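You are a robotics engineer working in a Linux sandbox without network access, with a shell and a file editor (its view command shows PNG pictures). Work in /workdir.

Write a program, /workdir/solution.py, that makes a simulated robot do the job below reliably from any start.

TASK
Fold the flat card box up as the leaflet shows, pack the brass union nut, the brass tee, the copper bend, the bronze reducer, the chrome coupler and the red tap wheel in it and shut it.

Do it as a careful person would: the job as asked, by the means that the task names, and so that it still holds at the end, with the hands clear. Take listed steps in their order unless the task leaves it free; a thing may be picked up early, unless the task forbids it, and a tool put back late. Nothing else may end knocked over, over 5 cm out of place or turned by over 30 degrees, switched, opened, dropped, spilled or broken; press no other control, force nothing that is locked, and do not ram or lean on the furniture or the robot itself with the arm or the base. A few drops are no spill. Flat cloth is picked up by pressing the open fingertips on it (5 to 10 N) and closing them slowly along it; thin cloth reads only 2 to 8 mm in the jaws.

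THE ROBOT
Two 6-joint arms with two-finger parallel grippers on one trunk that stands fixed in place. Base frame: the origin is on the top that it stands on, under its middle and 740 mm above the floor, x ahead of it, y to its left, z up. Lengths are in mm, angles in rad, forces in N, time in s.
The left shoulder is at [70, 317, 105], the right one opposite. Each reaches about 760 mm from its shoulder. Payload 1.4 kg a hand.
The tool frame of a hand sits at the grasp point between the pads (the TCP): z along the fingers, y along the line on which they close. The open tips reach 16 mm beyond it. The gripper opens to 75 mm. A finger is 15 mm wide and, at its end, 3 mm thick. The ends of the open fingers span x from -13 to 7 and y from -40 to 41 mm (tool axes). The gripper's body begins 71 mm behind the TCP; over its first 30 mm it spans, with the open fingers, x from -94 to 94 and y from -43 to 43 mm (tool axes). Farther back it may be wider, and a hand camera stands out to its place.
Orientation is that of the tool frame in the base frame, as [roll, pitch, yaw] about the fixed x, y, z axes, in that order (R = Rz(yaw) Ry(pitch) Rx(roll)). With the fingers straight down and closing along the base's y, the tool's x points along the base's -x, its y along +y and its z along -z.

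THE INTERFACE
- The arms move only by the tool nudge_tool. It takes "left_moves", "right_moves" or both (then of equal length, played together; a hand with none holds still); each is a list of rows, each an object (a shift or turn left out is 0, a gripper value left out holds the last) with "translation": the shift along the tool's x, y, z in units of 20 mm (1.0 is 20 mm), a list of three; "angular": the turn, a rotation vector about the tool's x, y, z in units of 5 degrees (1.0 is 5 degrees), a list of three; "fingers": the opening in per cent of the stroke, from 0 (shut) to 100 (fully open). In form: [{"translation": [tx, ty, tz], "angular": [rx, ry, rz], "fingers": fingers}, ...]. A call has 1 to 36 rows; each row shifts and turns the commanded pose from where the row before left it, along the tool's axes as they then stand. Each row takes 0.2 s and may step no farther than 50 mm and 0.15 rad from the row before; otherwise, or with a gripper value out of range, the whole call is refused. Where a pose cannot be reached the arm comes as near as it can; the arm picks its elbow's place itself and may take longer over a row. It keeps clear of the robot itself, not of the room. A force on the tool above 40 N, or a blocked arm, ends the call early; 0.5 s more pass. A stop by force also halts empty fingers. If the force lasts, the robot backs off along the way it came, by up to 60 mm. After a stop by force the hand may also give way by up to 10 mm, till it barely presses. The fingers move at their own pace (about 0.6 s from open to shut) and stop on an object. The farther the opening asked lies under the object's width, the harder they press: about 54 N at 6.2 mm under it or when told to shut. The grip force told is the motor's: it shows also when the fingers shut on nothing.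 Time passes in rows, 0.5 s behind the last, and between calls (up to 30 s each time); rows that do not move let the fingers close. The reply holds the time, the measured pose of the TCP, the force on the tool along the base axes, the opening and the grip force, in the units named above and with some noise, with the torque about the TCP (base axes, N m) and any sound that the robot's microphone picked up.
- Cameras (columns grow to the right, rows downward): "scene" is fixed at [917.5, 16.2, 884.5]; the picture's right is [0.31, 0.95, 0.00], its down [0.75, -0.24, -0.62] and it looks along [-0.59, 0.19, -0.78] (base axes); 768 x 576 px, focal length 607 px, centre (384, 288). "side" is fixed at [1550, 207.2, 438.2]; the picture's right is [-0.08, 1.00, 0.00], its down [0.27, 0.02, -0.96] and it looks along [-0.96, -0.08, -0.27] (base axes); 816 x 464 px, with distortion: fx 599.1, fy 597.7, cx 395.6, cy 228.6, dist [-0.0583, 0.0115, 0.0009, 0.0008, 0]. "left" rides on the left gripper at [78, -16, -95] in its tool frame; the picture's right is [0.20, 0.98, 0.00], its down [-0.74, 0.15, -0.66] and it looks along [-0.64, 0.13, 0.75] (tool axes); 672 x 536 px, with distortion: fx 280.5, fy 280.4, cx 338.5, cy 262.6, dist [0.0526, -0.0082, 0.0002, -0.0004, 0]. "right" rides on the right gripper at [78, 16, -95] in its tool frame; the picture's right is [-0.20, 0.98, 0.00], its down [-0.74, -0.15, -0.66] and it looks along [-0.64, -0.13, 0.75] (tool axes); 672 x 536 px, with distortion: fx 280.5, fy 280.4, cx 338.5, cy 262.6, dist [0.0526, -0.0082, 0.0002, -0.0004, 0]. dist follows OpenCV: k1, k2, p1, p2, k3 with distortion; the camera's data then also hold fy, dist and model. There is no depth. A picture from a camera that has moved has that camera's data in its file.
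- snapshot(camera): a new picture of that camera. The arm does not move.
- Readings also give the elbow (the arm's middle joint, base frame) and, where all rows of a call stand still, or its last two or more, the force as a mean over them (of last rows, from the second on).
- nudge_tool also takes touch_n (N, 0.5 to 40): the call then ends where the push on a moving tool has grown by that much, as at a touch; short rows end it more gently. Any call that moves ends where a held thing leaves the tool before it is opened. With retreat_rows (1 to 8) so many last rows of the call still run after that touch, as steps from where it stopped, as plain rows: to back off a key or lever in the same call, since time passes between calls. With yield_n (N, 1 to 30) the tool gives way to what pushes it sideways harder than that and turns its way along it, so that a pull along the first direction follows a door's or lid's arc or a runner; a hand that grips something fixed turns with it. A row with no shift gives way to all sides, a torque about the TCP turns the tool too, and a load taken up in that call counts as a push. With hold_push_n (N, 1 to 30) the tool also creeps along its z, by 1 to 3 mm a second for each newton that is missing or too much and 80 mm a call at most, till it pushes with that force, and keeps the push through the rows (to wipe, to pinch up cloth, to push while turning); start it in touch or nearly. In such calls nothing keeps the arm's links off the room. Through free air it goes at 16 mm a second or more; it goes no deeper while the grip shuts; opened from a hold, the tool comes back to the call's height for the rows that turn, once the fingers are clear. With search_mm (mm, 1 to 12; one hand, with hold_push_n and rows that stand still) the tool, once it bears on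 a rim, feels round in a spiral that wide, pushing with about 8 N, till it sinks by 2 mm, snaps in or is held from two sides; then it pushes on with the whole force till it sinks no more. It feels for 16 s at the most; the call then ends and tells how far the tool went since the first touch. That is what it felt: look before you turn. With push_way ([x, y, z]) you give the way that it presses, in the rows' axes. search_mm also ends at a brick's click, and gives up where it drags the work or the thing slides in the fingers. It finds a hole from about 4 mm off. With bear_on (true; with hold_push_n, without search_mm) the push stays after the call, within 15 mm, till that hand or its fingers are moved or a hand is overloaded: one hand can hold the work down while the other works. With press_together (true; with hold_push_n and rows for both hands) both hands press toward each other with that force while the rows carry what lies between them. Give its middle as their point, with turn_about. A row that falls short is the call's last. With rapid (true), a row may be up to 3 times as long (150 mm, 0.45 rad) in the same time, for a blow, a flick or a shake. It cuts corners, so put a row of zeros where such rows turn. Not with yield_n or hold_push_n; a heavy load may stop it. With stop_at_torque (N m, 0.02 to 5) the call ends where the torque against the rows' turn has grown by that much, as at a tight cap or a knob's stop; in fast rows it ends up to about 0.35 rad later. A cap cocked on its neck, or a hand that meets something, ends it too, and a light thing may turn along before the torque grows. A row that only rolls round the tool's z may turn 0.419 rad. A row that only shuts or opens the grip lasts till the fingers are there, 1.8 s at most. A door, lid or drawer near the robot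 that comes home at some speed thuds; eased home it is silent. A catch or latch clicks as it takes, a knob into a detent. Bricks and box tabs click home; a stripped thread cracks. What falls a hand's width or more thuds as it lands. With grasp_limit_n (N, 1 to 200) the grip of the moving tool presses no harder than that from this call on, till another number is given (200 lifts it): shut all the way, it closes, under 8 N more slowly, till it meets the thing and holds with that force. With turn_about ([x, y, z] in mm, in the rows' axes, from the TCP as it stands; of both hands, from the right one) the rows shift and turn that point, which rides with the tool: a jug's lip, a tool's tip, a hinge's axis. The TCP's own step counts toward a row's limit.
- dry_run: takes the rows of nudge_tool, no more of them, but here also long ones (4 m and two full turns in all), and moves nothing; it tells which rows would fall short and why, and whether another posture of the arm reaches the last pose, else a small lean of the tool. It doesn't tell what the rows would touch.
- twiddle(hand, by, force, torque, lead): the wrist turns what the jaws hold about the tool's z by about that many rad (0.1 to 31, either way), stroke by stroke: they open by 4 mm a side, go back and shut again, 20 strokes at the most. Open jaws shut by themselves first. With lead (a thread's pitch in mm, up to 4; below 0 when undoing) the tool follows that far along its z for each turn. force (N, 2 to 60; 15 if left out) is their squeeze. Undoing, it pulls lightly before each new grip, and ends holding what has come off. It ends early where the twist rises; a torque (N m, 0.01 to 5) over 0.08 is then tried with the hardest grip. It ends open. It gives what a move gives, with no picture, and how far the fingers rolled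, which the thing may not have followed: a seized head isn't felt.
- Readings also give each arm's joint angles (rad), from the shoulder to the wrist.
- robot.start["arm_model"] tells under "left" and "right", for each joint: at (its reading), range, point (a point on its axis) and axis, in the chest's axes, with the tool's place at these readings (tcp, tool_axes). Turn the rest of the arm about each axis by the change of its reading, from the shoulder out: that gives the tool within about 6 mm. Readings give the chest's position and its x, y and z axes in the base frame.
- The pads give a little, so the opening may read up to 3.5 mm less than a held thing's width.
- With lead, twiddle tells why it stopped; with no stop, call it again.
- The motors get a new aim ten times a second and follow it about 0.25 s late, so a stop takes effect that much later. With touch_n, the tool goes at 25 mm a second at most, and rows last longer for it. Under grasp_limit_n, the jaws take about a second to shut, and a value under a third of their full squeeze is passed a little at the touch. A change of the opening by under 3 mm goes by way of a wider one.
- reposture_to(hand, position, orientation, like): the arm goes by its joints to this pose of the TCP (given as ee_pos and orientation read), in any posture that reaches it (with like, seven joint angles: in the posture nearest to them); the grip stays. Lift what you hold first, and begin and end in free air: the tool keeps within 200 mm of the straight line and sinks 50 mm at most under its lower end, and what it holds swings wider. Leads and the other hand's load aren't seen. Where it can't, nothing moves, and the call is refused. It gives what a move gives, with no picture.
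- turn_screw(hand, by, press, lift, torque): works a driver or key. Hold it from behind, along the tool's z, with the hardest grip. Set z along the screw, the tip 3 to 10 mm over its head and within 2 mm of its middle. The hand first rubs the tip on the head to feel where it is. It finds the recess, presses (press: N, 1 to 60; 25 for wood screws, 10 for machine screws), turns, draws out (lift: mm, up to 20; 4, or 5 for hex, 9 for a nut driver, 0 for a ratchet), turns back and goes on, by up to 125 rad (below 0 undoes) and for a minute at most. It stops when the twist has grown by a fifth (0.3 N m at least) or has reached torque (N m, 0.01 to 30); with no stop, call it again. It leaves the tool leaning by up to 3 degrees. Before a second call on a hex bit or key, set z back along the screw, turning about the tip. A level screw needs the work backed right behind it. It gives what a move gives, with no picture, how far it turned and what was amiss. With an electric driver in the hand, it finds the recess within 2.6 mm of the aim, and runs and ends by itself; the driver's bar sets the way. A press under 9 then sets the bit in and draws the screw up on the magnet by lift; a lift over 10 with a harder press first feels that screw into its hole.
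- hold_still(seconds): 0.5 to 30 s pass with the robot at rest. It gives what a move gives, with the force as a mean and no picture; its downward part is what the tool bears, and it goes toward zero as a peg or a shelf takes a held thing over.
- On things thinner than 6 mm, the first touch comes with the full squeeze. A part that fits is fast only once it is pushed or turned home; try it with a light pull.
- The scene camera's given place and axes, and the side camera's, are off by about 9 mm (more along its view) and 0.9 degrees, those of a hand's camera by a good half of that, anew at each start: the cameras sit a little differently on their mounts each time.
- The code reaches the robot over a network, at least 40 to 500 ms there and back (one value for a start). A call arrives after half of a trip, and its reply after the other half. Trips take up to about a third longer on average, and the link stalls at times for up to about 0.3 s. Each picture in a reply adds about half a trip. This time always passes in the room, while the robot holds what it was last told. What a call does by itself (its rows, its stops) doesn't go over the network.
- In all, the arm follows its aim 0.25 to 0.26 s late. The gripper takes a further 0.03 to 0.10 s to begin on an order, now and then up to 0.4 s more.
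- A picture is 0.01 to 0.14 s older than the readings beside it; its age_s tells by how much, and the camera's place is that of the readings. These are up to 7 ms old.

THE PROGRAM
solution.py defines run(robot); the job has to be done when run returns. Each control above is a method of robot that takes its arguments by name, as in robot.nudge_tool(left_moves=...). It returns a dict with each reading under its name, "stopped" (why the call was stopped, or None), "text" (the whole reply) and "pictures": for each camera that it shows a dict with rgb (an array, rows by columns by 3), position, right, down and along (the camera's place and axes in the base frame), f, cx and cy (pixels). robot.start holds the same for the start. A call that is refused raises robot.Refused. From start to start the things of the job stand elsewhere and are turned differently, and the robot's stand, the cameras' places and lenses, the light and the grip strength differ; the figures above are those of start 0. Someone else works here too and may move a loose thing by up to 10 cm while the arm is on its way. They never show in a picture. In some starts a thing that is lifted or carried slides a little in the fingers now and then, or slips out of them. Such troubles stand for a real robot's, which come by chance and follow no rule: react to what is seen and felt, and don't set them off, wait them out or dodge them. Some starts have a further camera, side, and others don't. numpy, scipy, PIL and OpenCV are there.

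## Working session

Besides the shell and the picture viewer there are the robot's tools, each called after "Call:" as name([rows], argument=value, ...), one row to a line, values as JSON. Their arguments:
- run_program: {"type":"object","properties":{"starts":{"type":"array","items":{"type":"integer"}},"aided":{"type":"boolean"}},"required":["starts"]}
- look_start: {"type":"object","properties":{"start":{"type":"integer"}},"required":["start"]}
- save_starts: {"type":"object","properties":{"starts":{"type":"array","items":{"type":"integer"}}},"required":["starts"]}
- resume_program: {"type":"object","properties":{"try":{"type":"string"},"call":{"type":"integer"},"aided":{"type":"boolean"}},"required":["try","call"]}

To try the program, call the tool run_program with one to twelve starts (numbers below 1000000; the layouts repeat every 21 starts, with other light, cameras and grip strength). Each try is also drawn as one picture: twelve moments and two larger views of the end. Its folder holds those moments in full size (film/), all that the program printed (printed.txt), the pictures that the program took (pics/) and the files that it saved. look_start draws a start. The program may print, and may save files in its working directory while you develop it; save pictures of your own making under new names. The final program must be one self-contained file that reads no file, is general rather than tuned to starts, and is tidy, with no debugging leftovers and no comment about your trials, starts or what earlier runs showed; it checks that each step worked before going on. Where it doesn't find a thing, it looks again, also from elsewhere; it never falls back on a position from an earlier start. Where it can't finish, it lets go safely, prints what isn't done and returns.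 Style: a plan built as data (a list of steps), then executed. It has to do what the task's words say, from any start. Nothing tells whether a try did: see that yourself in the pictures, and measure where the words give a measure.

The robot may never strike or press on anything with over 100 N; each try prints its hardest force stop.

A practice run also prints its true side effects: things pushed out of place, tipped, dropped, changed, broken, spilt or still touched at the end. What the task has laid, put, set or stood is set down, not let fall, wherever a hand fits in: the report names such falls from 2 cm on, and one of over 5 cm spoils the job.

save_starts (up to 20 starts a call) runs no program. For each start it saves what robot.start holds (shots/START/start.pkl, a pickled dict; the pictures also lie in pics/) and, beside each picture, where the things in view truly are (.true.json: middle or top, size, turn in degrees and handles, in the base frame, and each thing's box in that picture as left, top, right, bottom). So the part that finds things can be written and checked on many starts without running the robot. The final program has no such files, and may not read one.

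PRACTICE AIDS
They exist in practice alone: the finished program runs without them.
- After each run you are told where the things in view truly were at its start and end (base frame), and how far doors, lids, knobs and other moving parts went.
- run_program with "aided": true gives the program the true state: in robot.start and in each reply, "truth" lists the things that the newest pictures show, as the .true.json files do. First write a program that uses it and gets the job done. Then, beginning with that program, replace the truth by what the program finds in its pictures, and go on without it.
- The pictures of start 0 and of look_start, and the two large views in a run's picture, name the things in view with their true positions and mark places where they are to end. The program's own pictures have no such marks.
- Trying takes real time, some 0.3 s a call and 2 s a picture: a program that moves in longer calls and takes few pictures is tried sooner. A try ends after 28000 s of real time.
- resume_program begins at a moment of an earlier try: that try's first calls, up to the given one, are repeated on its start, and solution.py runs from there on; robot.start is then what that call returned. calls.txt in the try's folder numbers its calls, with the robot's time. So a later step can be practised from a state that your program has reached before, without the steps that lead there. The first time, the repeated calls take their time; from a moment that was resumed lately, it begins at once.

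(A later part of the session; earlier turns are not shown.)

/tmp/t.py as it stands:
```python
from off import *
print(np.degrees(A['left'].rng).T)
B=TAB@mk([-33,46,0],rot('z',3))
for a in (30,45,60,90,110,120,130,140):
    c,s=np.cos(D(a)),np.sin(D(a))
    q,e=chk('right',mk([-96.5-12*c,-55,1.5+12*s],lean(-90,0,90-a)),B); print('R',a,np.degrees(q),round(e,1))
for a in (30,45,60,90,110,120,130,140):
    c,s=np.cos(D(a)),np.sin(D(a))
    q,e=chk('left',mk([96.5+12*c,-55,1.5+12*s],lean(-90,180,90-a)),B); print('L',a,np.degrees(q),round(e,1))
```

```bash
cd /workdir && cat mot2.py && cat ex.py
```

```text
import re, numpy as np, pickle, time, os, math, cv2
D=np.radians
def rv(v): return cv2.Rodrigues(np.asarray(v,float))[0]
def lg(R):
    w=np.array([R[2,1]-R[1,2],R[0,2]-R[2,0],R[1,0]-R[0,1]])/2; s=np.linalg.norm(w); c=(np.trace(R)-1)/2
    if s<1e-6: return w if c>0 else cv2.Rodrigues(np.ascontiguousarray(R))[0].ravel()
    return w/s*math.atan2(s,c)
def rot(ax,deg): return rv(np.eye(3)['xyz'.index(ax)]*D(deg))
def mk(p,R=np.eye(3)):
    T=np.eye(4); T[:3,:3]=R; T[:3,3]=p; return T
inv=np.linalg.inv
DOWN=np.diag([-1.,1,-1])
def hand(head,pitch=0,roll=0):
    "heading = way the camera looks; pitch>0 fingers lean forward; roll>0 fingers lean to the left"
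    return rot('z',head)@rot('y',-pitch)@rot('x',roll)@DOWN
def lean(head,way,amount):
    "heading as in hand(); fingers point toward compass direction way by amount degrees"
    return rv(D(amount)*np.array([np.sin(D(way)),-np.cos(D(way)),0]))@hand(head)
def read(r,h):
    a=np.degrees(r[h+'_orientation']); return mk(r[h+'_ee_pos'],rot('z',a[2])@rot('y',a[1])@rot('x',a[0]))
def joints(r,h): return np.array(r[h+'_joint angles'])[[0,1,3,4,5,6]]
def lerp(A,B,t): return mk(A[:3,3]*(1-t)+B[:3,3]*t,rv(lg(B[:3,:3]@A[:3,:3].T)*t)@A[:3,:3])
def span(A,B,step,turn): return max(np.linalg.norm(A[:3,3]-B[:3,3])/step,np.linalg.norm(lg(A[:3,:3].T@B[:3,:3]))/turn)
H=('left','right')
np.set_printoptions(precision=1,suppress=True,linewidth=200)
TIP=mk([0,0,16]); KP=np.array([80,80,80,10,10,10.])
class Arm:
    def __init__(s,name,start):
        m=start['arm_model'][name]; chest=np.array(start['chest position']); s.name=name
        k=[0,1,3,4,5,6]
        s.at=np.array(m['at'])[k]; s.ax=np.array(m['axis'])[k]; s.ax/=np.linalg.norm(s.ax,axis=1)[:,None]
        s.pt=np.array(m['point'])[k]+chest; s.rng=np.array(m['range'])[k]
        u,_,v=np.linalg.svd(np.array(m['tool_axes']).T); s.T0=mk(np.array(m['tcp'])+chest,u@v)
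        s.x=np.zeros(23); s.lag=D([.36,.8,.8,.5,.4,.45]); s.side=np.zeros(6)
        s.cmd=s.fk(s.at)[0]; s.want=s.at.copy()
    def fk(s,q):
        T=np.eye(4); A=np.empty((6,3));P=np.empty((6,3))
        for i,(a,p,d) in enumerate(zip(s.ax,s.pt,np.asarray(q)-s.at)):
            A[i]=T[:3,:3]@a;P[i]=T[:3,:3]@p+T[:3,3]
            R=rv(a*d); T=T@mk(p-R@p,R)
        return T@s.T0,A,P
    def grav(s,q):
        T,A,P=s.fk(q)
        c=np.array([(P[1]+P[2])/2,(P[2]+P[3])/2,(P[3]+P[4])/2,P[5],(T@[-40,0,-90,1])[:3]]); m=np.array([1.4,1,.45,.4,.7])
        d=((c[None]-P[:,None])*(m*(np.arange(1,6)>=np.arange(6)[:,None]))[...,None]).sum(1)
        return 9.81e-3*(d[:,0]*A[:,1]-d[:,1]*A[:,0])
    def true(s,q,x=None):
        x=s.x if x is None else x
        T,A,P=s.fk(q+D(x[:6]+x[6:12]*s.grav(q)))
        B=mk(x[12:15],rv(D([x[15],x[16],0])))
        return B@T@mk(x[17:20],rv(D(x[20:23])))@TIP,A,P+x[12:15]
    def solve(s,G):
        W=(G@[-44,0,-182.2,1])[:3]-s.pt[0]; az=math.atan2(W[1],W[0]); R=rv([0,0,-az])@G[:3,:3]
        phi=math.atan2(R[0,2],R[2,2])%(2*np.pi); side=math.asin(R[1,2])
        x,z=math.hypot(W[0],W[1])-20-74*math.sin(phi),W[2]-40.9-74*math.cos(phi); d=math.hypot(x,z)
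        bend=math.acos(np.clip((d*d-264**2-252.3**2)/(2*264*252.3),-1,1))
        q2=math.atan2(x,z)-math.atan2(252.3*math.sin(bend),264+252.3*math.cos(bend)); q3=bend+.2402
        R=rv([side,0,0])@rv([0,-phi,0])@R
        k=1 if s.name=='right' else -1
        return np.array([k*az,q2,q3,phi-q2-q3,np.pi/2-k*side,k*math.atan2(R[1,0],R[0,0])])
    def ik(s,G,q=None):
        lo,hi=s.rng[:,0]+.03,s.rng[:,1]-.03
        for tilt in np.arange(0,45,.5):
            N=G; q=s.solve(G)
            if tilt:
                W=G[:3,3]-s.pt[0]; n=np.array([W[1],-W[0],0]); N=mk(G[:3,3],rv(n/np.linalg.norm(n)*D(tilt))@G[:3,:3]); q=s.solve(N)
            if q[3]>hi[3]+.15 or q[2]<.3: continue
            for i in range(4): q=s.solve(N@inv(s.true(q)[0])@s.fk(q)[0]@TIP)
            if q[3]<=hi[3]-.02 and q[2]>.55: break
        q=np.clip(q,lo,hi); T=s.true(q)[0]; s.tilt=tilt
        return q,np.linalg.norm(T[:3,3]-G[:3,3])+100*np.linalg.norm(lg(T[:3,:3]@N[:3,:3].T))
    def jac(s,q):
        T,A,P=s.true(q); return np.cross(A,T[:3,3]-P).T/1000
    def row(s,q,still=False):
        F=q[6:] if len(q)>6 else np.zeros(3); q=q[:6]; s.F=F
        if not still: s.side=np.clip(s.side+(q-s.want)/D(.15),-1,1)
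        s.want=q; s.qc=q+s.side*s.lag+s.jac(q).T@F/KP; G=s.fk(s.qc)[0]; d=inv(s.cmd)@G; s.cmd=G
        k=max(1,np.linalg.norm(d[:3,3])/49,np.linalg.norm(lg(d[:3,:3]))/.148)
        if k>1: s.cmd=G@inv(d); d=lerp(np.eye(4),d,1/k); s.cmd=s.cmd@d
        return {'translation':(d[:3,3]/20).tolist(),'angular':(lg(d[:3,:3])/D(5)).tolist()}
    def aim(s): return s.true(s.want)[0]
class Rig:
    def __init__(s,robot,resume=None):
        s.robot=robot; s.r=robot.start; s.log=[]; s.calls=0; s.B=np.eye(4); s.marks={}
        if resume:
            s.arm,s.B,s.calls=pickle.load(open('/workdir/runs/'+resume[0]+'/marks.pkl','rb'))[resume[1]]
        else: s.arm={h:Arm(h,s.r) for h in H}
    def mark(s,name):
        s.marks[name]=pickle.loads(pickle.dumps((s.arm,s.B,s.calls))); pickle.dump(s.marks,open('marks.pkl','wb')); print('MARK',name,'call',s.calls,'t',s.r['clock'])
    def at(s,h): return s.arm[h].true(joints(s.r,h))[0]
    def atb(s,h): return (inv(s.B)@s.at(h))[:3,3]
    def play(s,paths,grip={},still=False,**kw):
        n=max(len(p) for p in paths.values())
        i=0
        while i<n:
            a={}
            for h,p in paths.items():
                rows=[s.arm[h].row(p[min(j,len(p)-1)],still) for j in range(i,min(n,i+36))]
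                if h in grip: rows[0]['fingers']=float(grip[h])/0.75
                a[h+'_moves']=rows
            s.r=s.robot.nudge_tool(**a,**kw); s.calls+=1
            short=[l for l in s.r['text'].split('\n') if not l.startswith(('left_','right_','chest','clock')) and 'joints allow' not in l and 'so far' not in l]
            if short: print('!!',short)
            if s.r['stopped'] and 'left the tool' in s.r['stopped']:
                for h in H:
                    a=s.arm[h]; a.cmd=read(s.r,h)
                    if h not in paths: paths={**paths,h:[np.r_[a.want,a.F]]}
                i+=max(int(re.search(r'row (\d+)',s.r['text']).group(1))-1,0); continue
            if s.r['stopped'] or any('reach' in l for l in short):
                for h in paths: s.arm[h].cmd=read(s.r,h); s.arm[h].want=joints(s.r,h); s.arm[h].side*=0
                s.snap('scene'); s.save(); raise SystemError('stopped')
            i+=36
        return True
    def go(s,step=30,turn=0.10,grip={},opt={},**way):
        way={h:[(x if isinstance(x,tuple) else (x,np.zeros(3))) for x in (w if isinstance(w,list) else [w])] for h,w in way.items()}
        way={h:[(s.B@x,s.B[:3,:3]@F) for x,F in w] for h,w in way.items()}
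        paths={h:[s.arm[h].want] for h in way}; cur={h:(s.arm[h].aim(),getattr(s.arm[h],'F',np.zeros(3))) for h in way}; worst=0; tilt=0
        for k in range(max(len(w) for w in way.values())):
            nxt={h:w[min(k,len(w)-1)] for h,w in way.items()}
            n=max(1,int(np.ceil(max(span(cur[h][0],nxt[h][0],step,turn)+np.linalg.norm(cur[h][1]-nxt[h][1])/3 for h in way)-1e-6)))
            for h in way:
                for i in range(n):
                    t=(i+1)/n; q,e=s.arm[h].ik(lerp(cur[h][0],nxt[h][0],t),paths[h][-1][:6]); paths[h].append(np.r_[q,cur[h][1]*(1-t)+nxt[h][1]*t]); worst=max(worst,e); tilt=max(tilt,s.arm[h].tilt)
            cur=nxt
        if worst>1 or tilt: print('ik short by %.1f, tilt %.0f'%(worst,tilt))
        return s.play({h:p[1:] for h,p in paths.items()},grip,**opt)
    def dj(s,h):
        a=s.arm[h]; q=joints(s.r,h); J=a.jac(q); tau=(a.qc-q)*KP; w=1/(a.lag*KP)
        F=np.linalg.lstsq(J.T*w[:,None],tau*w,rcond=None)[0]
        print('  ',h[0],'Fj',F@s.B[:3,:3],'told',-np.array(s.r[h+'_contact_force'])@s.B[:3,:3],'at',s.atb(h))
    def joint(s,grip={},**goal):
        qs={h:s.arm[h].ik(s.B@G)[0] for h,G in goal.items()}
        for n in range(1,80):
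            paths={h:[s.arm[h].want+(q-s.arm[h].want)*i/n for i in range(n+1)] for h,q in qs.items()}
            if all(span(s.arm[h].fk(a)[0],s.arm[h].fk(b)[0],42,.13)<1 for h,p in paths.items() for a,b in zip(p,p[1:])): break
        return s.play({h:p[1:] for h,p in paths.items()},grip)
    def settle(s,*hs):
        for h in hs:
            a=s.arm[h]; e=a.want-joints(s.r,h); big=np.abs(e)>D(.12)
            a.side=np.where(big,np.where(np.sign(e)==np.sign(a.side),a.side+e/a.lag,np.sign(e)*.9),a.side)
        s.play({h:[s.arm[h].want] for h in hs},still=True)
    def grip(s,**g): return s.play({h:[s.arm[h].want] for h in g},g)
    def tell(s,t=''):
        print(t,*['| %s at %s aim %s F %s w %.1f'%(h[0],s.atb(h),(inv(s.B)@s.arm[h].aim())[:3,3],s.r[h+'_contact_force'],s.r[h+'_gripper_width']) for h in H])
    def snap(s,c,show=True):
        r=s.robot.snapshot(camera=c); p=r['pictures'][c]; s.calls+=1
        s.log.append(dict(cam=c,pic=p,r={k:v for k,v in s.r.items() if k not in('pictures',)},tip={h:s.at(h) for h in H},truth=r.get('truth'),B=s.B.copy()))
        s.truth={t['name']:t for t in r.get('truth') or []}
        if show:
            b=s.truth.get('flat card box',{})
            print('   ',c[0],*[round(x) for x in b.get('centre',[])],b.get('yaw'),b.get('tilt'),' '.join('%s=%.0f'%(''.join(w[0] for w in n[14:].split()) if n!='flat card box lid' else 'lid',t['now'])+('(%.0f)'%(90-np.degrees(np.arcsin(np.hypot(*t['axis'][:2])))) if 'front ear' in n else '') for n,t in s.truth.items() if abs(t.get('now',0))>1))
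        return p
    def rebox(s,c='scene'):
        s.snap(c); b=s.truth['flat card box']; s.B=mk([*b['centre'][:2],0],rot('z',b['yaw'])); print('   table frame',(inv(TAB)@s.B)[:2,3],b['yaw']-45)
    def wait(s,t): s.r=s.robot.hold_still(seconds=t); s.calls+=1
    def save(s): pickle.dump(s.log,open('log.pkl','wb'))
def dev0(g):
    g.arm['left'].x=np.r_[[0,-.67,-1.63,-2.8,1.77,-4.12],[0,.05,.44,.52,.43,.75],[-10.36,-5.91,1.48,.38,.13],np.zeros(6)]
    g.arm['right'].x=np.r_[[.77,-2.17,.48,.66,1.59,2.39],[0,.1,.13,.41,1.29,.07],[7.17,3.44,-3.77,.24,-.19],np.zeros(6)]
    g.B=mk([254.6,144.3,0],rot('z',40))
TAB=mk([(254.6+301.3)/2**.5,(254.6-301.3)/2**.5,0],rot('z',45))
def rebox(g,c='scene'):
    g.snap(c); T=g.truth; b=T['flat card box']; yaw=b['yaw']
    g.B=mk([*b['centre'][:2],0],rot('z',yaw)); print('box in table frame',(inv(TAB)@g.B)[:2,3],yaw-45)
from mot2 import *
def drag(g,u=-55,v=35):
    RL=hand(-90)
    g.joint(left=mk([300,230,190],hand(-20,15))) if 0 else None
    for i in range(4):
        G=inv(g.B)@TAB@mk([u,v,0]); d=G[:2,3]; yaw=np.degrees(np.arctan2(G[1,0],G[0,0]))
        if np.linalg.norm(d)<4 and abs(yaw)<2: break
        (g.joint if i==0 else g.go)(left=mk([0,70,30],RL))
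        g.go(left=[mk([0,70,6],RL),(mk([0,70,3],RL),[0,0,-4])],step=15)
        E=G@mk([0,70,3],RL); m=E[:3,3]-[0,70,3]; n=np.linalg.norm(m); E[:3,3]+=m/n*min(n*.2+5,n)
        g.go(left=(E,[0,0,-4]+m/n*1.5),step=14); g.dj('left')
        g.go(left=[E,mk([0,0,27])@E],step=14)
        g.rebox()
def side(g,s):
    "s=-1 left wall by the right hand; s=+1 right wall by the left hand"
    h,o=('right','left') if s<0 else ('left','right'); way=0 if s<0 else 180; w=38; pitch=5 if s<0 else 22
    def dn(a): c,sn=np.cos(D(a)),np.sin(D(a)); return np.array([-s*c,0,-sn]),np.array([-s*sn,0,c])
    def P(a):
        af=np.clip(a,45,85); d,n=dn(a); df,nf=dn(af); y=np.interp(a,[20,90],[-58,-45]); hinge=np.array([s*96.5,y,1.5])
        tip=hinge-45*d-1.5*n+22*df if a<=45 else hinge-np.interp(a,[45,90,135],[23,27,32])*d-np.interp(a,[90,135],[1.5,3])*n
        Fn=np.interp(a,[0,5,10,20,45,80,95,135],[0,2,3.5,4,4,5,6.5,7.5]); Fr=np.interp(a,[0,5,10,20,30,45,90,135],[0,3,5,4,2.5,0,0,-3])
        return mk(tip+w/2*nf,lean(-90,way,90-af)@rot('y',-pitch)),Fn*n+Fr*d
    RO=lean(-90,-140,33) if s<0 else lean(-80,0,33); at=[-s*15,10]
    g.go(**{o:[mk(at+[70],RO),mk(at+[6],RO),(mk(at+[3],RO),[0,0,-24])]},grip={o:0}); g.dj(o)
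    g.joint(**{h:mk([s*50,-5,60])@P(0)[0]},grip={h:w})
    g.go(**{h:[mk([s*30,0,0])@P(0)[0],P(0)[0]]},step=15); g.dj(h)
    g.go(**{h:[P(a) for a in (3,5,8,10,15,20,25,30,35,40,45)]},step=6); g.dj(h); g.snap(h)
    g.go(**{h:[P(a) for a in range(55,96,10)]},step=8); g.dj(h); g.snap(h)
    g.go(**{h:[P(a) for a in range(105,136,10)]},step=8); g.wait(3); g.dj(h); g.snap(h)
    g.go(**{h:[P(a)[0] for a in (115,95,80)]+[P(80)[0]@mk([0,0,-45])]},step=12); g.snap(h)
def ear(g,s,e):
    "e=-1 front, +1 back"
    h='right' if s<0 else 'left'; way=0 if s<0 else 180
    def P(b,z=None,r=34):
        d=np.array([-s*np.sin(D(b)),e*np.cos(D(b)),0]); n=np.array([-s*np.cos(D(b)),-e*np.sin(D(b)),0])
        R=lean(90*e,way,np.interp(b,[30,90],[18,8])); off=7; zz=16; F=np.interp(b,[-20,0,20,90,150],[0,2,1.5,1,1.5])
        if s>0 and e>0:
            R=lean(np.interp(b,[60,135],[175,225]),np.interp(b,[20,110],[180,270]),np.interp(b,[20,100],[35,15])); off=np.interp(b,[20,70],[13,7]); r=36
        if s>0 and e<0:
            R=lean(-90,180,np.interp(b,[40,110],[30,0]))@rot('y',-20); r=np.interp(b,[40,110],[44,38]); off=np.interp(b,[40,90,130],[7,13,9]); zz=np.interp(b,[40,90],[16,22]); F+=np.interp(b,[-20,0],[0,.5])
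        return mk(np.array([s*np.interp(b,[0,90,150],[96,99,102]),e*65.8,z or zz])+r*d-off*n,R),n*F
    g.joint(**{h:P(-40,75)[0]},grip={h:0}); g.go(**{h:P(-40)[0]},step=25)
    g.go(**{h:[P(b) for b in range(-20,71,10)]},step=8); g.dj(h); g.snap(h)
    g.go(**{h:[P(b) for b in range(80,131,10)]},step=8); g.wait(2); g.dj(h); g.snap(h)
    g.go(**{h:[P(105)[0],P(95,70)[0]]},step=15); g.snap(h)
def nudge(g,s):
    h='right' if s<0 else 'left'; R=(inv(g.B)@g.arm[h].aim())[:3,:3]
    g.go(**{h:[mk([s*135,0,70],R),mk([s*135,0,25],R),mk([s*105,0,25],R),mk([s*135,0,70],R)]},step=20); g.snap(h)
def release(g,h,up=70):
    T=inv(g.B)@g.arm[h].aim(); g.go(**{h:[T,mk([0,0,up])@T]})
def sides(g):
    side(g,-1); g.mark('ls')
    release(g,'left'); g.go(left=mk([120,40,90],lean(-90,-140,30))); g.rebox()
    side(g,1); g.mark('rs')

def ears(g):
    RO=lean(-80,0,30); g.go(right=[mk([-15,10,10],RO),mk([-45,0,10],RO),(mk([-45,0,3],RO),[0,0,-18])])
    g.rebox('left'); ear(g,1,1); ear(g,1,-1); nudge(g,1); g.mark('re')
    g.go(left=mk([90,40,90],lean(-90,-140,30)))
    release(g,'right'); g.go(right=mk([-130,30,80],lean(0,0,15))); g.rebox()
    RO=lean(-90,-140,30); g.go(left=[mk([10,10,70],RO),mk([10,10,6],RO),(mk([10,10,3],RO),[0,0,-20])])
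    ear(g,-1,1); ear(g,-1,-1); nudge(g,-1); g.mark('le')

def frame(z,x):
    z=np.array(z,float)/np.linalg.norm(z); x=np.array(x,float); x-=z*(x@z); x/=np.linalg.norm(x); return np.c_[x,np.cross(z,x),z]
def front(g,X=-10):
    RO=lean(-150,-90,38); T=inv(g.B)@g.arm['left'].aim()
    g.go(left=[T,mk([0,0,12])@T,mk([5,22,15],RO),(mk([5,22,3],RO),[0,0,-24])]); g.dj('left')
    def dn(a): c,sn=np.cos(D(a)),np.sin(D(a)); return np.array([0,-c,sn]),np.array([0,sn,c])
    def P(a):
        af=np.interp(a,[40,90],[40,80]); d,n=dn(a); df,nf=dn(af); hinge=np.array([X,-69.2,1.5])
        R=frame(-df+[np.interp(a,[40,90],[.55,.15]),0,0],nf)
        tip=hinge+93*d-1.5*n-22*df-4*nf if a<=40 else hinge+71*d-1.5*n-4*nf
        return mk(tip,R),n*np.interp(a,[0,5,15,25,90],[0,2,3.5,2.5,3.5])-d*np.interp(a,[0,5,15,30,40],[0,2,3,1,0])
    g.joint(right=mk([-170,-120,110],lean(-60,30,20)),grip=dict(right=0))
    g.joint(right=mk([0,-45,40])@P(0)[0])
    g.go(right=[mk([0,-40,0])@P(0)[0],P(0)[0]],step=18); g.dj('right'); g.snap('right')
    g.go(right=[P(a) for a in (3,5,8,10,15,20,25,30,35,40)],step=8); g.dj('right'); g.snap('right')
    g.go(right=[P(a) for a in range(50,96,10)],step=10); g.wait(1); g.dj('right'); g.snap('right')
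    g.go(right=[P(70)[0],mk([0,-45,10])@P(45)[0]],step=20); g.snap('right')
    g.mark('fu')
def over(g,X=-10,w=42):
    def dn(a): c,sn=np.cos(D(a)),np.sin(D(a)); return np.array([0,-c,sn]),np.array([0,sn,c])
    def P(c,fw,Fn=0,Fy=0,w=w,r=31):
        d,n=dn(c); R=lean(0,90,np.interp(c,[185,235],[12,0]))
        H2=np.array([X,-69.2,1.5])+45.1*dn(min(c,fw))[0]+6.7*dn(min(c,180))[0]
        tip=H2+r*d-1.5*n-R[:,1]*np.interp(c,[150,200],[3.5,0])
        return mk(tip-R[:,1]*w/2,R),n*Fn+[0,Fy,0]
    def show(p): print('aim',p[0][:3,3]); g.dj('right'); g.snap('right')
    g.go(right=mk([0,-40,0])@P(45,90,w=58)[0],grip=dict(right=58))
    for W in ([(45,90),(60,90,1),(90,95,3),(110,98,6),(130,100,7),(150,101,6),(160,100,6.5)],[(162,90,7,-3),(164,78,7,-3)],[(170,68,7,-2.5),(185,68,8,0)],[(165,65),(130,55)]):
        W=[P(*p,w=58,r=33) for p in W]; g.go(right=W,step=7); show(W[-1])
    g.mark('p1')
    W=[P(130,55)]; g.go(right=W,grip=dict(right=w))
    W=[P(140,72,1.5),P(160,82,3),P(178,86,5,0)]; g.go(right=W,step=6); show(W[-1])
    W=[P(190,87,10,-1),P(205,89,10,0)]; g.go(right=W,step=5); show(W[-1])
    W=[P(220,89,8,2,38)]; g.go(right=W,step=5,grip=dict(right=38)); show(W[-1])
    g.mark('ov')
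    for c,ww in ((235,28),(250,18)):
        p=P(c,90,6,4,ww); g.go(right=p,grip=dict(right=ww),step=4); show(p)
    g.go(right=mk([X,-66,14],hand(0)),grip=dict(right=0)); g.wait(1); g.tell(); g.snap('right'); g.snap('left')
    g.mark('cl')
    g.grip(right=30); g.snap('right')

def dnf(a): c,sn=np.cos(D(a)),np.sin(D(a)); return np.array([0,-c,sn]),np.array([0,sn,c])
def fork(g,X=-33,w=6):
    def P(fw,c,w=w,F=0,back=0,mid=False):
        d,n=dnf(fw); df,nf=dnf(c); R=lean(0,90,90-c)@rot('y',-np.interp(c,[45,100],[25,0]))
        tip=np.array([X,-69.2,1.5])+43*d+(0 if mid else 1.5)*n+back*df
        return mk(tip-(0 if mid else w/2)*nf,R),-F*n
    def show(p): print('aim',p[0][:3,3]); g.dj('right'); g.snap('right')
    RO=lean(-100,-90,30); g.go(left=[mk([9,32,3],lean(-150,-90,38)),mk([9,32,15],RO),mk([0,95,15],RO),(mk([0,95,3],RO),[0,0,-20])])
    g.go(right=mk([0,0,-12])@P(48,48,back=80,mid=True)[0],grip=dict(right=50))
    p=P(48,48,back=70,mid=True); g.go(right=p); show(p)
    p=P(48,48,mid=True); g.go(right=p,step=15); g.grip(right=w); show(p)
    for W in ([(45,65,w,4),(35,85,w,6)],[(28,110,w,6),(26,130,w,6)]):
        W=[P(*p) for p in W]; g.go(right=W,step=6,turn=.06); g.wait(1.5); show(W[-1])
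    W=[P(35,115,w,2),P(45,105)]; g.go(right=W,step=10); show(W[-1])
    g.go(right=P(45,105,back=60,mid=True),grip=dict(right=42),step=15); g.snap('right')
    g.mark('fk')
def lock(g,X=-10,w=44):
    def P(c,fw,Fn=0,Fy=0,w=w,r=35):
        d,n=dnf(c); R=lean(0,90,np.interp(c,[185,225],[15,0]))
        H2=np.array([X,-69.2,1.5])+45.1*dnf(fw)[0]+6.7*dnf(min(c,180))[0]
        tip=H2+r*d-1.5*n-R[:,1]*np.interp(c,[150,200],[3.5,0])
        return mk(tip-R[:,1]*w/2,R),n*Fn+[0,Fy,0]
    def show(p): print('aim',p[0][:3,3]); g.dj('right'); g.snap('right')
    g.go(right=[mk([0,-25,50])@P(95,42)[0],mk([0,-25,0])@P(95,42)[0]],grip=dict(right=w))
    for W in ([(95,42),(115,58,1.4),(138,70,2.2),(156,75,3,-.7),(170,76,4.5,-1.2),(180,78,6,-1.5)],[(190,82,10,0),(205,85,12,1.5)]):
        W=[P(*p) for p in W]; g.go(right=W,step=6); show(W[-1])
    p=(mk([X,-52,8],hand(0)),[0,0,-10]); g.go(right=p,grip=dict(right=37),step=5); g.wait(.5); show(p)
    p=(mk([X,-56,7],hand(0)),[0,0,-7]); g.go(right=p,grip=dict(right=29),step=3); g.wait(.5); show(p)
    g.mark('ov')
    g.go(right=mk([X,-65,7],hand(0)),grip=dict(right=0),step=3,opt=dict(grasp_limit_n=14)); g.wait(1); g.tell(); g.snap('right')
    g.go(right=mk([X,-65.5,7],hand(0)),grip=dict(right=0),step=3,opt=dict(grasp_limit_n=25)); g.wait(1); g.tell(); g.snap('right')
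    g.mark('cl')
    g.go(right=mk([X,-65.5,7],hand(0)),grip=dict(right=0),step=3,opt=dict(grasp_limit_n=8)); g.wait(1); g.tell(); g.snap('right')
    g.go(right=mk([X,-65.5,7],hand(0)),grip=dict(right=24),opt=dict(grasp_limit_n=200)); g.wait(1); g.snap('right')
    g.mark('lk')
```

```bash
cd /workdir && cat boxm.py col.py t.py geo.py solution.py mont.py
```

```text
from mot2 import *
def both(P): return P+[(-x,y) for x,y in P[::-1]]
def mir(P): return [(-x,y) for x,y in P[::-1]]
SIDE=[(96.5,-66.5),(141.6,-66.5),(141.6,66.5),(96.5,66.5)]
FEAR=[(99.8,-65.8),(99.8,-123.4),(129.5,-123.4),(139.4,-104),(139.4,-65.8)]
BEAR=[(100,65.8),(139.9,65.8),(140,100),(130,118.8),(100,118.8)]
WING=[(91.8,119),(98,121),(109,130),(122,146),(129.5,161),(129.5,221),(93.5,236),(91.8,236)]
# name: parent, hinge point, hinge axis, outline (counter-clockwise)
PAN={'base':(None,None,None,both([(96.5,-69.2),(96.5,68.9)])),
'rs':('base',(96.5,0),(0,-1),SIDE),'ls':('base',(-96.5,0),(0,1),mir(SIDE)),
'rfe':('rs',(0,-65.8),(-1,0),FEAR),'lfe':('ls',(0,-65.8),(-1,0),mir(FEAR)),
'rbe':('rs',(0,65.8),(1,0),BEAR),'lbe':('ls',(0,65.8),(1,0),mir(BEAR)),
'fw':('base',(0,-69.2),(-1,0),both([(97.5,-114.3),(97.5,-69.2)])),
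'wt':('fw',(0,-114.3),(-1,0),both([(96.5,-121),(96.5,-114.3)])),
'iw':('wt',(0,-121),(-1,0),both([(36,-162.4),(36,-165.4),(70,-165.4),(70,-162.4),(90.5,-162.4),(93.5,-121)])),
'bw':('base',(0,68.9),(1,0),both([(96.7,68.9),(96.7,113.9)])),
'lid':('bw',(0,113.9),(1,0),both([(91.8,113.9),(91.8,241.9)])),
'rw':('lid',(91.8,0),(0,-1),WING),'lw':('lid',(-91.8,0),(0,1),mir(WING)),
'lf':('lid',(0,241.9),(1,0),both([(87,241.9),(77.5,280)]))}
def poses(ang):
    T={}
    for k,(p,c,a,_) in PAN.items():
        if p is None: T[k]=np.eye(4); continue
        R=rv(D(ang.get(k,0))*np.array([*a,0.])); c=np.array([*c,1.5]); T[k]=T[p]@mk(c-R@c,R)
    return T
_pts={}
def pts(k,d=3):
    if k not in _pts:
        P=np.array(PAN[k][3],np.float32); lo,hi=P.min(0),P.max(0)
        G=[(x,y) for x in np.arange(lo[0],hi[0],d) for y in np.arange(lo[1],hi[1],d) if cv2.pointPolygonTest(P,(float(x),float(y)),False)>=0]
        for a,b in zip(P,np.roll(P,-1,0)): G+=[a+(b-a)*t for t in np.linspace(0,1,int(np.linalg.norm(b-a)/2)+2)]
        _pts[k]=np.c_[np.array(G),np.full(len(G),1.5)]
    return _pts[k]
def boxcloud(ang,only=None):
    return {k:pts(k)@T[:3,:3].T+T[:3,3] for k,T in poses(ang).items() if only is None or k in only}
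from boxm import *
from scipy.spatial import cKDTree as KD
def boxpts(lo,hi,d=6):
    g=np.stack(np.meshgrid(*[np.linspace(a,b,max(2,int((b-a)/d)+1)) for a,b in zip(lo,hi)]),-1).reshape(-1,3)
    return g[((g==np.array(lo))|(g==np.array(hi))).any(1)]
def fingerpts():
    P=[]
    for z in np.arange(0,76,3.):
        x0=np.interp(z,[0,55,72,76],[-9,-60,-95,-95]); t=np.interp(z,[0,40,75],[3.5,14,22])
        for x in np.linspace(x0,4,max(3,int((4-x0)/4))): P+=[(x,0,-z),(x,t*np.interp(x,[x0,max(x0+1,-25)],[.4,1]),-z)]
    return np.array(P)
FP=fingerpts()
def cyl(a,b,r,n=10):
    a,b=np.array(a,float),np.array(b,float); d=(b-a)/np.linalg.norm(b-a); u=np.cross(d,[.3,.5,.8]); u/=np.linalg.norm(u); v=np.cross(d,u)
    return np.array([a+(b-a)*t+r*(u*np.cos(k)+v*np.sin(k)) for t in np.linspace(0,1,n) for k in np.arange(0,6.28,.4)])
BODY=np.r_[boxpts([-95,-45,-112],[6,45,-76]),cyl([-44,0,-112],[-44,0,-210],32)]
def parts(h,w):
    cy=-16 if h=='left' else 16
    return dict(f1=FP+[0,w/2,0],f2=FP*[1,-1,1]-[0,w/2,0],body=BODY,cam=np.r_[boxpts([64,cy-13,-134],[96,cy+13,-104]),cyl([0,0,-125],[70,cy,-125],5)])
def cloud(arm,q,w):
    T,A,P=arm.true(q); out={k:v@T[:3,:3].T+T[:3,3] for k,v in parts(arm.name,w).items()}
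    out['arm']=np.r_[cyl(P[1],P[2],35),cyl(P[2],P[3],35,20),cyl(P[3],P[4],35),cyl(P[4]-30*A[4],P[4]+30*A[4],32)]
    return out
def gap(a,b):
    best=(1e9,)
    for k,v in a.items():
        t=KD(v)
        for l,u in b.items():
            d=t.query(u)[0].min()
            if d<best[0]: best=(round(d),k,l)
    return best
def table_gap(c):
    out=(1e9,)
    for k,v in c.items():
        t=(v-TAB[:3,3])@TAB[:3,:3]; d=np.where(t[:,1]>0,t[:,2],np.hypot(t[:,1],np.maximum(t[:,2],0))).min()
        if d<out[0]: out=(round(d),k)
    return out
class Fake:
    "kinematic stand-in for the robot: reports clearances"
    class Refused(Exception): pass
def audit(g,paths,grip):
    n=max(len(p) for p in paths.values()); worst=(1e9,); bx=(1e9,); tb={h:(1e9,) for h in paths}; pole=1e9
    for h in grip: g.w[h]=grip[h]
    for j in list(range(0,n,3))+[n-1]:
        c={h:cloud(g.arm[h],paths[h][min(j,len(paths[h])-1)][:6] if h in paths else g.arm[h].want,g.w[h]) for h in H}
        worst=min(worst,gap(c['left'],c['right'])+(j,))
        for h in paths:
            if g.avoid: bx=min(bx,gap({k:v@g.B[:3,:3].T+g.B[:3,3] for k,v in g.avoid.items()},c[h])+(h[0],j))
            tb[h]=min(tb[h],table_gap(c[h])+(j,)); pole=min(pole,min(np.hypot(v[:,0],v[:,1]).min() for v in c[h].values()))
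    print('   rows',n,'hands',worst,'table',tb,'pole %.0f'%pole,'box',bx)
class Dry(Rig):
    def __init__(s,B=None):
        st=pickle.load(open('/workdir/shots/0/start.pkl','rb')); s.r=st; s.arm={h:Arm(h,st) for h in H}; dev0(s); s.w=dict(left=75,right=75); s.rows=0; s.avoid=None
        if B is not None: s.B=B
    def play(s,paths,grip={},**kw):
        audit(s,paths,grip); s.rows+=max(len(p) for p in paths.values())
        for h,p in paths.items(): s.arm[h].want=p[-1][:6]; s.arm[h].F=p[-1][6:] if len(p[-1])>6 else np.zeros(3)
    def dj(s,h): pass
    def snap(s,c,show=True): pass
    def mark(s,n): print('MARK',n,s.rows*.2)
    def save(s): pass
    def rebox(s,c='scene'): pass
    def wait(s,t): pass
from col import *; from ex import *
g=Dry(TAB@mk([-49,37.5,0],rot('z',5))); g.tell=lambda:0
g.joint(left=mk([10,32,3],lean(-150,-90,38)),right=mk([-10,-165,60],lean(-90,60,50)),grip=dict(left=0))
g.avoid=boxcloud(dict(ls=77,rs=77,lfe=80,rfe=80,lbe=79,rbe=73),['ls','rs','lfe','rfe'])
g.avoid=boxcloud(dict(ls=77,rs=77,lfe=80,rfe=80,lbe=79,rbe=73),["ls","rs","lfe","rfe","lbe","rbe"]); fork(g,-30); lock(g)
import numpy as np, cv2, json, pickle
from scipy.spatial.transform import Rotation as Rot
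def load_pic(path):
    p=json.load(open(path[:-4]+'.json')); p['rgb']=cv2.imread(path)[:,:,::-1].copy(); return p
def campose(p):
    R=np.array([p['right'],p['down'],p['along']],float).T
    u,_,v=np.linalg.svd(R); T=np.eye(4); T[:3,:3]=u@v; T[:3,3]=p['position']; return T
def project(p,T,X):
    c=(np.asarray(X,float)-T[:3,3])@T[:3,:3]
    z=np.maximum(c[...,2],1e-3); x=c[...,0]/z; y=c[...,1]/z
    d=p.get('dist')
    if d is not None:
        r2=np.minimum(x*x+y*y,3.5); k=1+d[0]*r2+d[1]*r2*r2+d[4]*r2**3
        x,y=x*k+2*d[2]*x*y+d[3]*(r2+2*x*x), y*k+d[2]*(r2+2*y*y)+2*d[3]*x*y
    return np.stack([p['f']*x+p['cx'],p.get('fy',p['f'])*y+p['cy']],-1)
def boxT(c,yaw):
    T=np.eye(4); T[:3,:3]=Rot.from_euler('z',yaw,degrees=True).as_matrix(); T[:2,3]=c[:2]; return T
def topview(p,T,B,x0,x1,y0,y1,s,z=3):
    xs,ys=np.meshgrid(np.arange(x0,x1,1/s),np.arange(y1,y0,-1/s))
    X=np.stack([xs,ys,np.full_like(xs,z)],-1)@B[:3,:3].T+B[:3,3]
    uv=project(p,T,X).astype(np.float32)
    return cv2.remap(p['rgb'],uv[...,0],uv[...,1],cv2.INTER_CUBIC)
def truth(i):
    T={}
    for c in ['scene','side','left','right']:
        for t in json.load(open(f'/workdir/shots/{i}/pics/000_{c}.true.json'))['things']: T[t['name']]=t
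    return T
import sys; sys.path.insert(0,'/workdir')
from ex import *
def run(robot):
    g=Rig(robot,('027_start0','fk'))
    lock(g); g.snap('scene'); g.save()
import cv2, numpy as np, sys, glob
def mont(ims,cols,out,w=None):
    if w: ims=[cv2.resize(i,(w,int(w*i.shape[0]/i.shape[1])),interpolation=cv2.INTER_AREA) for i in ims]
    h=max(i.shape[0] for i in ims); w=max(i.shape[1] for i in ims)
    rows=(len(ims)+cols-1)//cols; M=np.zeros((rows*h,cols*w,3),np.uint8)
    for k,i in enumerate(ims): M[k//cols*h:k//cols*h+i.shape[0],k%cols*w:k%cols*w+i.shape[1]]=i
    cv2.imwrite(out,M)
if __name__=='__main__':
    cols,w=int(sys.argv[1]),int(sys.argv[2]); ims=[]
    for f in sys.argv[3:]:
        i=cv2.imread(f); cv2.putText(i,f.split('/')[-1][:-4],(5,22),0,0.7,(0,255,255),2); ims.append(i)
    mont(ims,cols,'/workdir/v/a.png',w)
```

View /workdir/v/leaf.png

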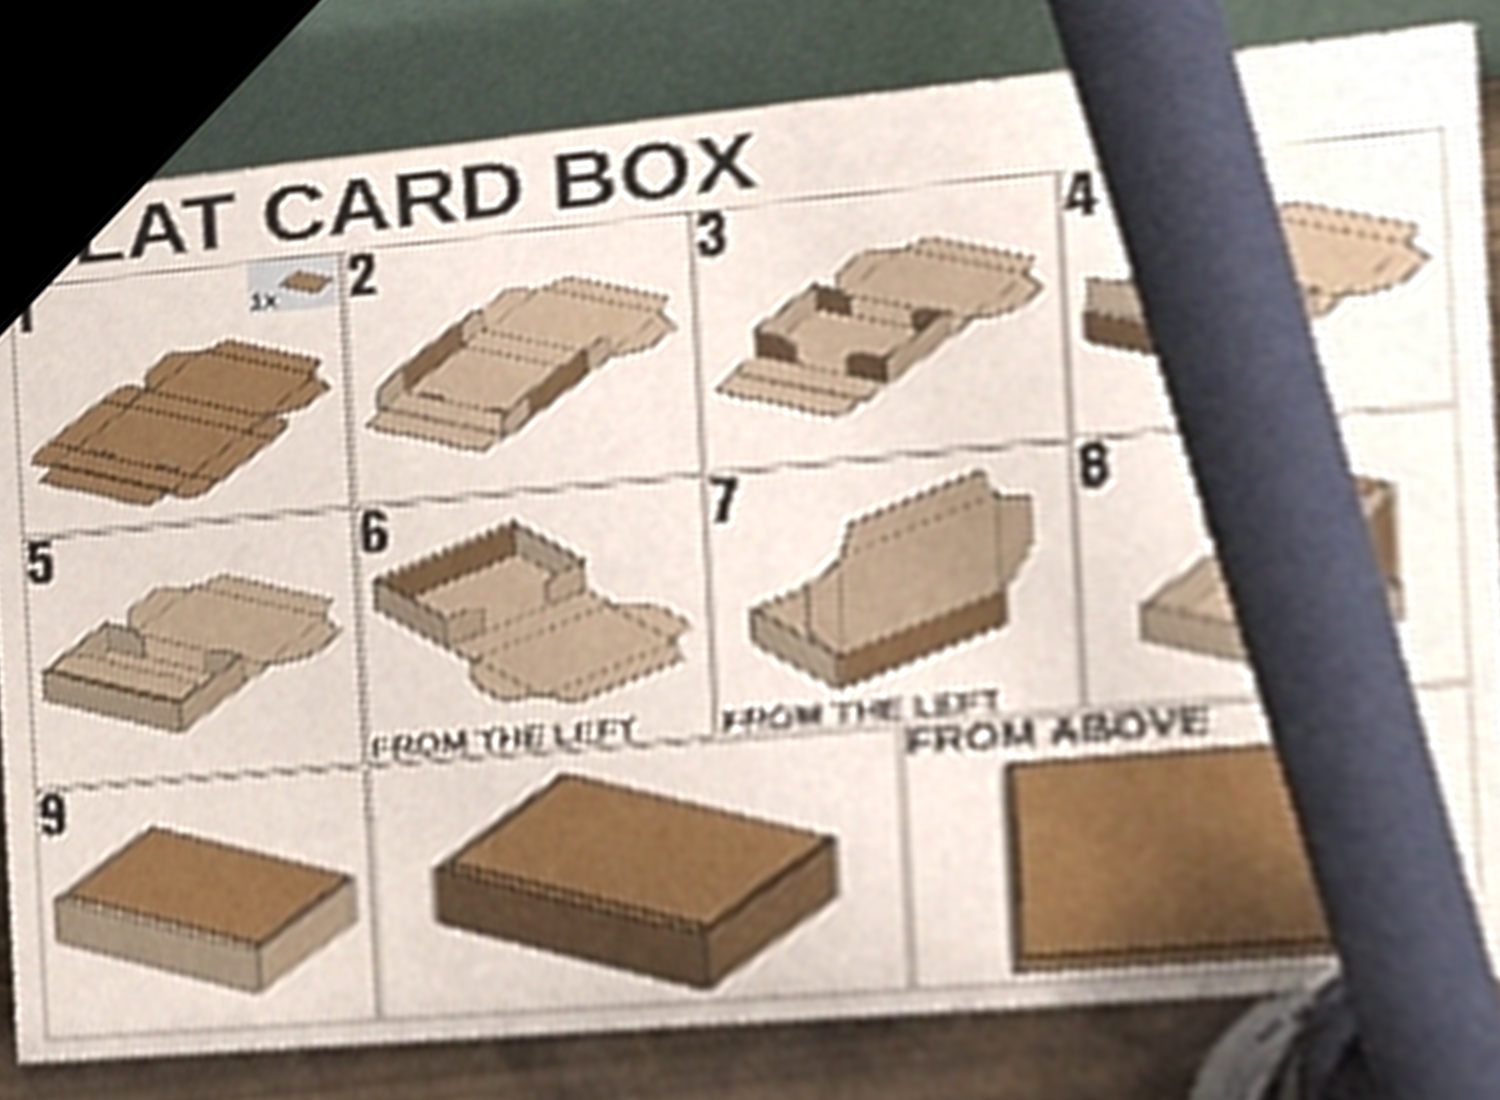

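```bash
cd /workdir && cat runs/030_start0/printed.txt; ls runs/030_start0/pics runs/030_start0/film; cat runs/029_start0/printed.txt
```

```text
ik short by 0.1, tilt 12
ik short by 0.1, tilt 4
aim [-10.  -59.5  41.1]
   r Fj [-0.  -1.4 -7.3] told [ 1.8 -0.2 -3.9] at [-11.  -59.   41.2]
    r 333 -42 2 50.0 0 wt=91 iw=8 fw=82 lfe=102(89) rbe=73 lbe=79
aim [-10.  -55.9  30.1]
   r Fj [ -0.1  -3.8 -14.9] told [ -1.    1.6 -14.7] at [-12.  -60.1  37.8]
    r 333 -42 1 50.0 0 wt=93 iw=14 fw=83 lfe=101(88) rbe=73 lbe=79
aim [-10. -52.   8.]
   r Fj [  0.7  -1.3 -22.2] told [ -0.5   2.6 -23.1] at [-11.4 -54.2  38.4]
    r 333 -42 1 50.0 0 wt=89 iw=21 fw=84 lfe=100(88) rbe=73 lbe=79
aim [-10. -56.   7.]
   r Fj [  0.6  -1.7 -21.2] told [  1.5   0.4 -19.5] at [-11.9 -57.3  36.1]
    r 333 -42 1 50.0 0 wt=81 iw=36 fw=84 lfe=98(88) rbe=73 lbe=79
MARK ov call 137 t 255.1
 | l at [  3.2 105.8   2.6] aim [-0.1 95.   3. ] F [0.4, 0.8, 13.1] w 0.0 | r at [-12.6 -60.2  36.4] aim [-10.1 -65.    7. ] F [-2.5, -0.5, 11.6] w 30.0
    r 333 -42 1 50.0 0 wt=80 iw=42 fw=84 lfe=96(88) rbe=73 lbe=79
 | l at [  3.2 105.8   2.6] aim [-0.1 95.   3. ] F [-0.2, 0.9, 12.1] w 0.0 | r at [-12.3 -63.7  28.2] aim [-10.1 -65.5   7. ] F [-0.2, -0.2, 10.5] w 15.6
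    r 333 -42 1 50.0 0 wt=96 iw=62 fw=89 lfe=90(90) rbe=73 lbe=79
MARK cl call 143 t 263.1
 | l at [  3.2 105.8   2.6] aim [-0.1 95.   3. ] F [-0.4, 1.1, 12.8] w 0.0 | r at [-12.3 -63.7  28.2] aim [-10.1 -65.5   7. ] F [-0.8, 0.0, 9.5] w 16.0
    r 333 -42 1 50.0 0 wt=96 iw=62 fw=89 lfe=90(90) rbe=73 lbe=79
    r 333 -42 2 50.0 0 wt=90 iw=50 fw=88 lfe=89(89) rbe=73 lbe=79
MARK lk call 149 t 270.2
    s 333 -42 2 50.0 0 wt=90 iw=50 fw=88 lfe=89(89) rbe=73 lbe=79
runs/030_start0/film:
00_238s.png
01_238s.png
02_252s.png
03_252s.png
04_252s.png
05_267s.png
06_267s.png
07_271s.png
08_271s.png
09_271s.png
10_271s.png
11_271s.png

runs/030_start0/pics:
165_right.json
165_right.png
168_right.json
168_right.png
170_right.json
170_right.png
174_right.json
174_right.png
177_right.json
177_right.png
180_right.json
180_right.png
183_right.json
183_right.png
187_right.json
187_right.png
190_right.json
190_right.png
191_scene.json
191_scene.png
ik short by 0.1, tilt 12
ik short by 0.1, tilt 4
aim [-10.  -67.6  56.9]
   r Fj [-0.1  0.2 -4.5] told [-2.2  2.3 -2.9] at [-11.  -65.5  57.3]
    r 333 -42 2 50.0 0 iw=4 wt=72 fw=79 lfe=97(77) rbe=73 lbe=79
aim [-10.  -61.8  40.5]
   r Fj [-0.  -1.8 -7.2] told [-1.   2.  -5.6] at [-11.3 -62.4  40.1]
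    r 333 -42 2 50.0 0 wt=95 iw=8 fw=79 lfe=99(90) rbe=73 lbe=79
aim [-10.  -61.3  29.3]
   r Fj [ -0.3  -4.7 -15.1] told [ -1.7  -0.1 -14.9] at [-11.3 -64.9  40.1]
    r 333 -42 1 50.0 0 wt=93 iw=14 fw=79 lfe=99(89) rbe=73 lbe=79
MARK ov call 133 t 249.4
aim [-10.  -59.2  23.7]
   r Fj [  0.3  -4.2 -13.4] told [ -1.   -1.6 -14.4] at [-12.1 -60.5  41.1]
    r 333 -42 1 50.0 0 wt=91 iw=18 fw=80 lfe=98(89) rbe=73 lbe=79
aim [-10. -54.   7.]
   r Fj [  0.5  -0.2 -18.9] told [  0.2   3.2 -19.9] at [-11.5 -56.4  38.5]
    r 333 -42 1 50.0 0 wt=87 iw=26 fw=81 lfe=98(88) rbe=73 lbe=79
 | l at [  3.2 105.8   2.6] aim [-0.1 95.   3. ] F [-1.5, 1.2, 12.9] w 0.0 | r at [-12.5 -65.5  37.3] aim [-10.1 -66.    6. ] F [-3.2, -1.3, 12.8] w 11.0
    r 333 -42 1 50.0 0 wt=92 iw=68 fw=89 lfe=90(89) rbe=73 lbe=79
MARK cl call 140 t 257.4
 | l at [  3.2 105.8   2.6] aim [-0.1 95.   3. ] F [-1.3, 0.9, 12.9] w 0.0 | r at [-11.7 -57.1  20.7] aim [-10.1 -62.    6. ] F [-0.6, -0.1, 4.9] w 26.6
    r 333 -42 2 50.0 0 iw=60 wt=88 fw=88 lfe=89(89) rbe=73 rfe=89(89)
 | l at [  3.  105.2   3.2] aim [-0.1 95.   3. ] F [-1.7, 0.3, 14.8] w 0.0 | r at [-11.1 -65.5  19.7] aim [-10.1 -66.    6. ] F [-4.8, -1.8, 4.5] w 8.4
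    r 333 -42 2 50.0 1 iw=109 wt=71 fw=90 bw=-2 lfe=90(88) lid=1 rbe=73 rfe=90(88)
    r 333 -42 2 50.0 0 wt=68 fw=87 iw=81 lfe=89(88) rbe=73 rfe=89(88)
MARK lk call 148 t 266.0
    s 333 -42 2 50.0 0 wt=68 fw=87 iw=81 lfe=89(88) rbe=73 rfe=89(88)
```

```bash
cd /workdir && python3 mont.py 3 640 runs/030_start0/pics/{170,177,183,190}_right.png runs/030_start0/pics/191_scene.png runs/030_start0/film/11_271s.png
```

```text
(no output)
```

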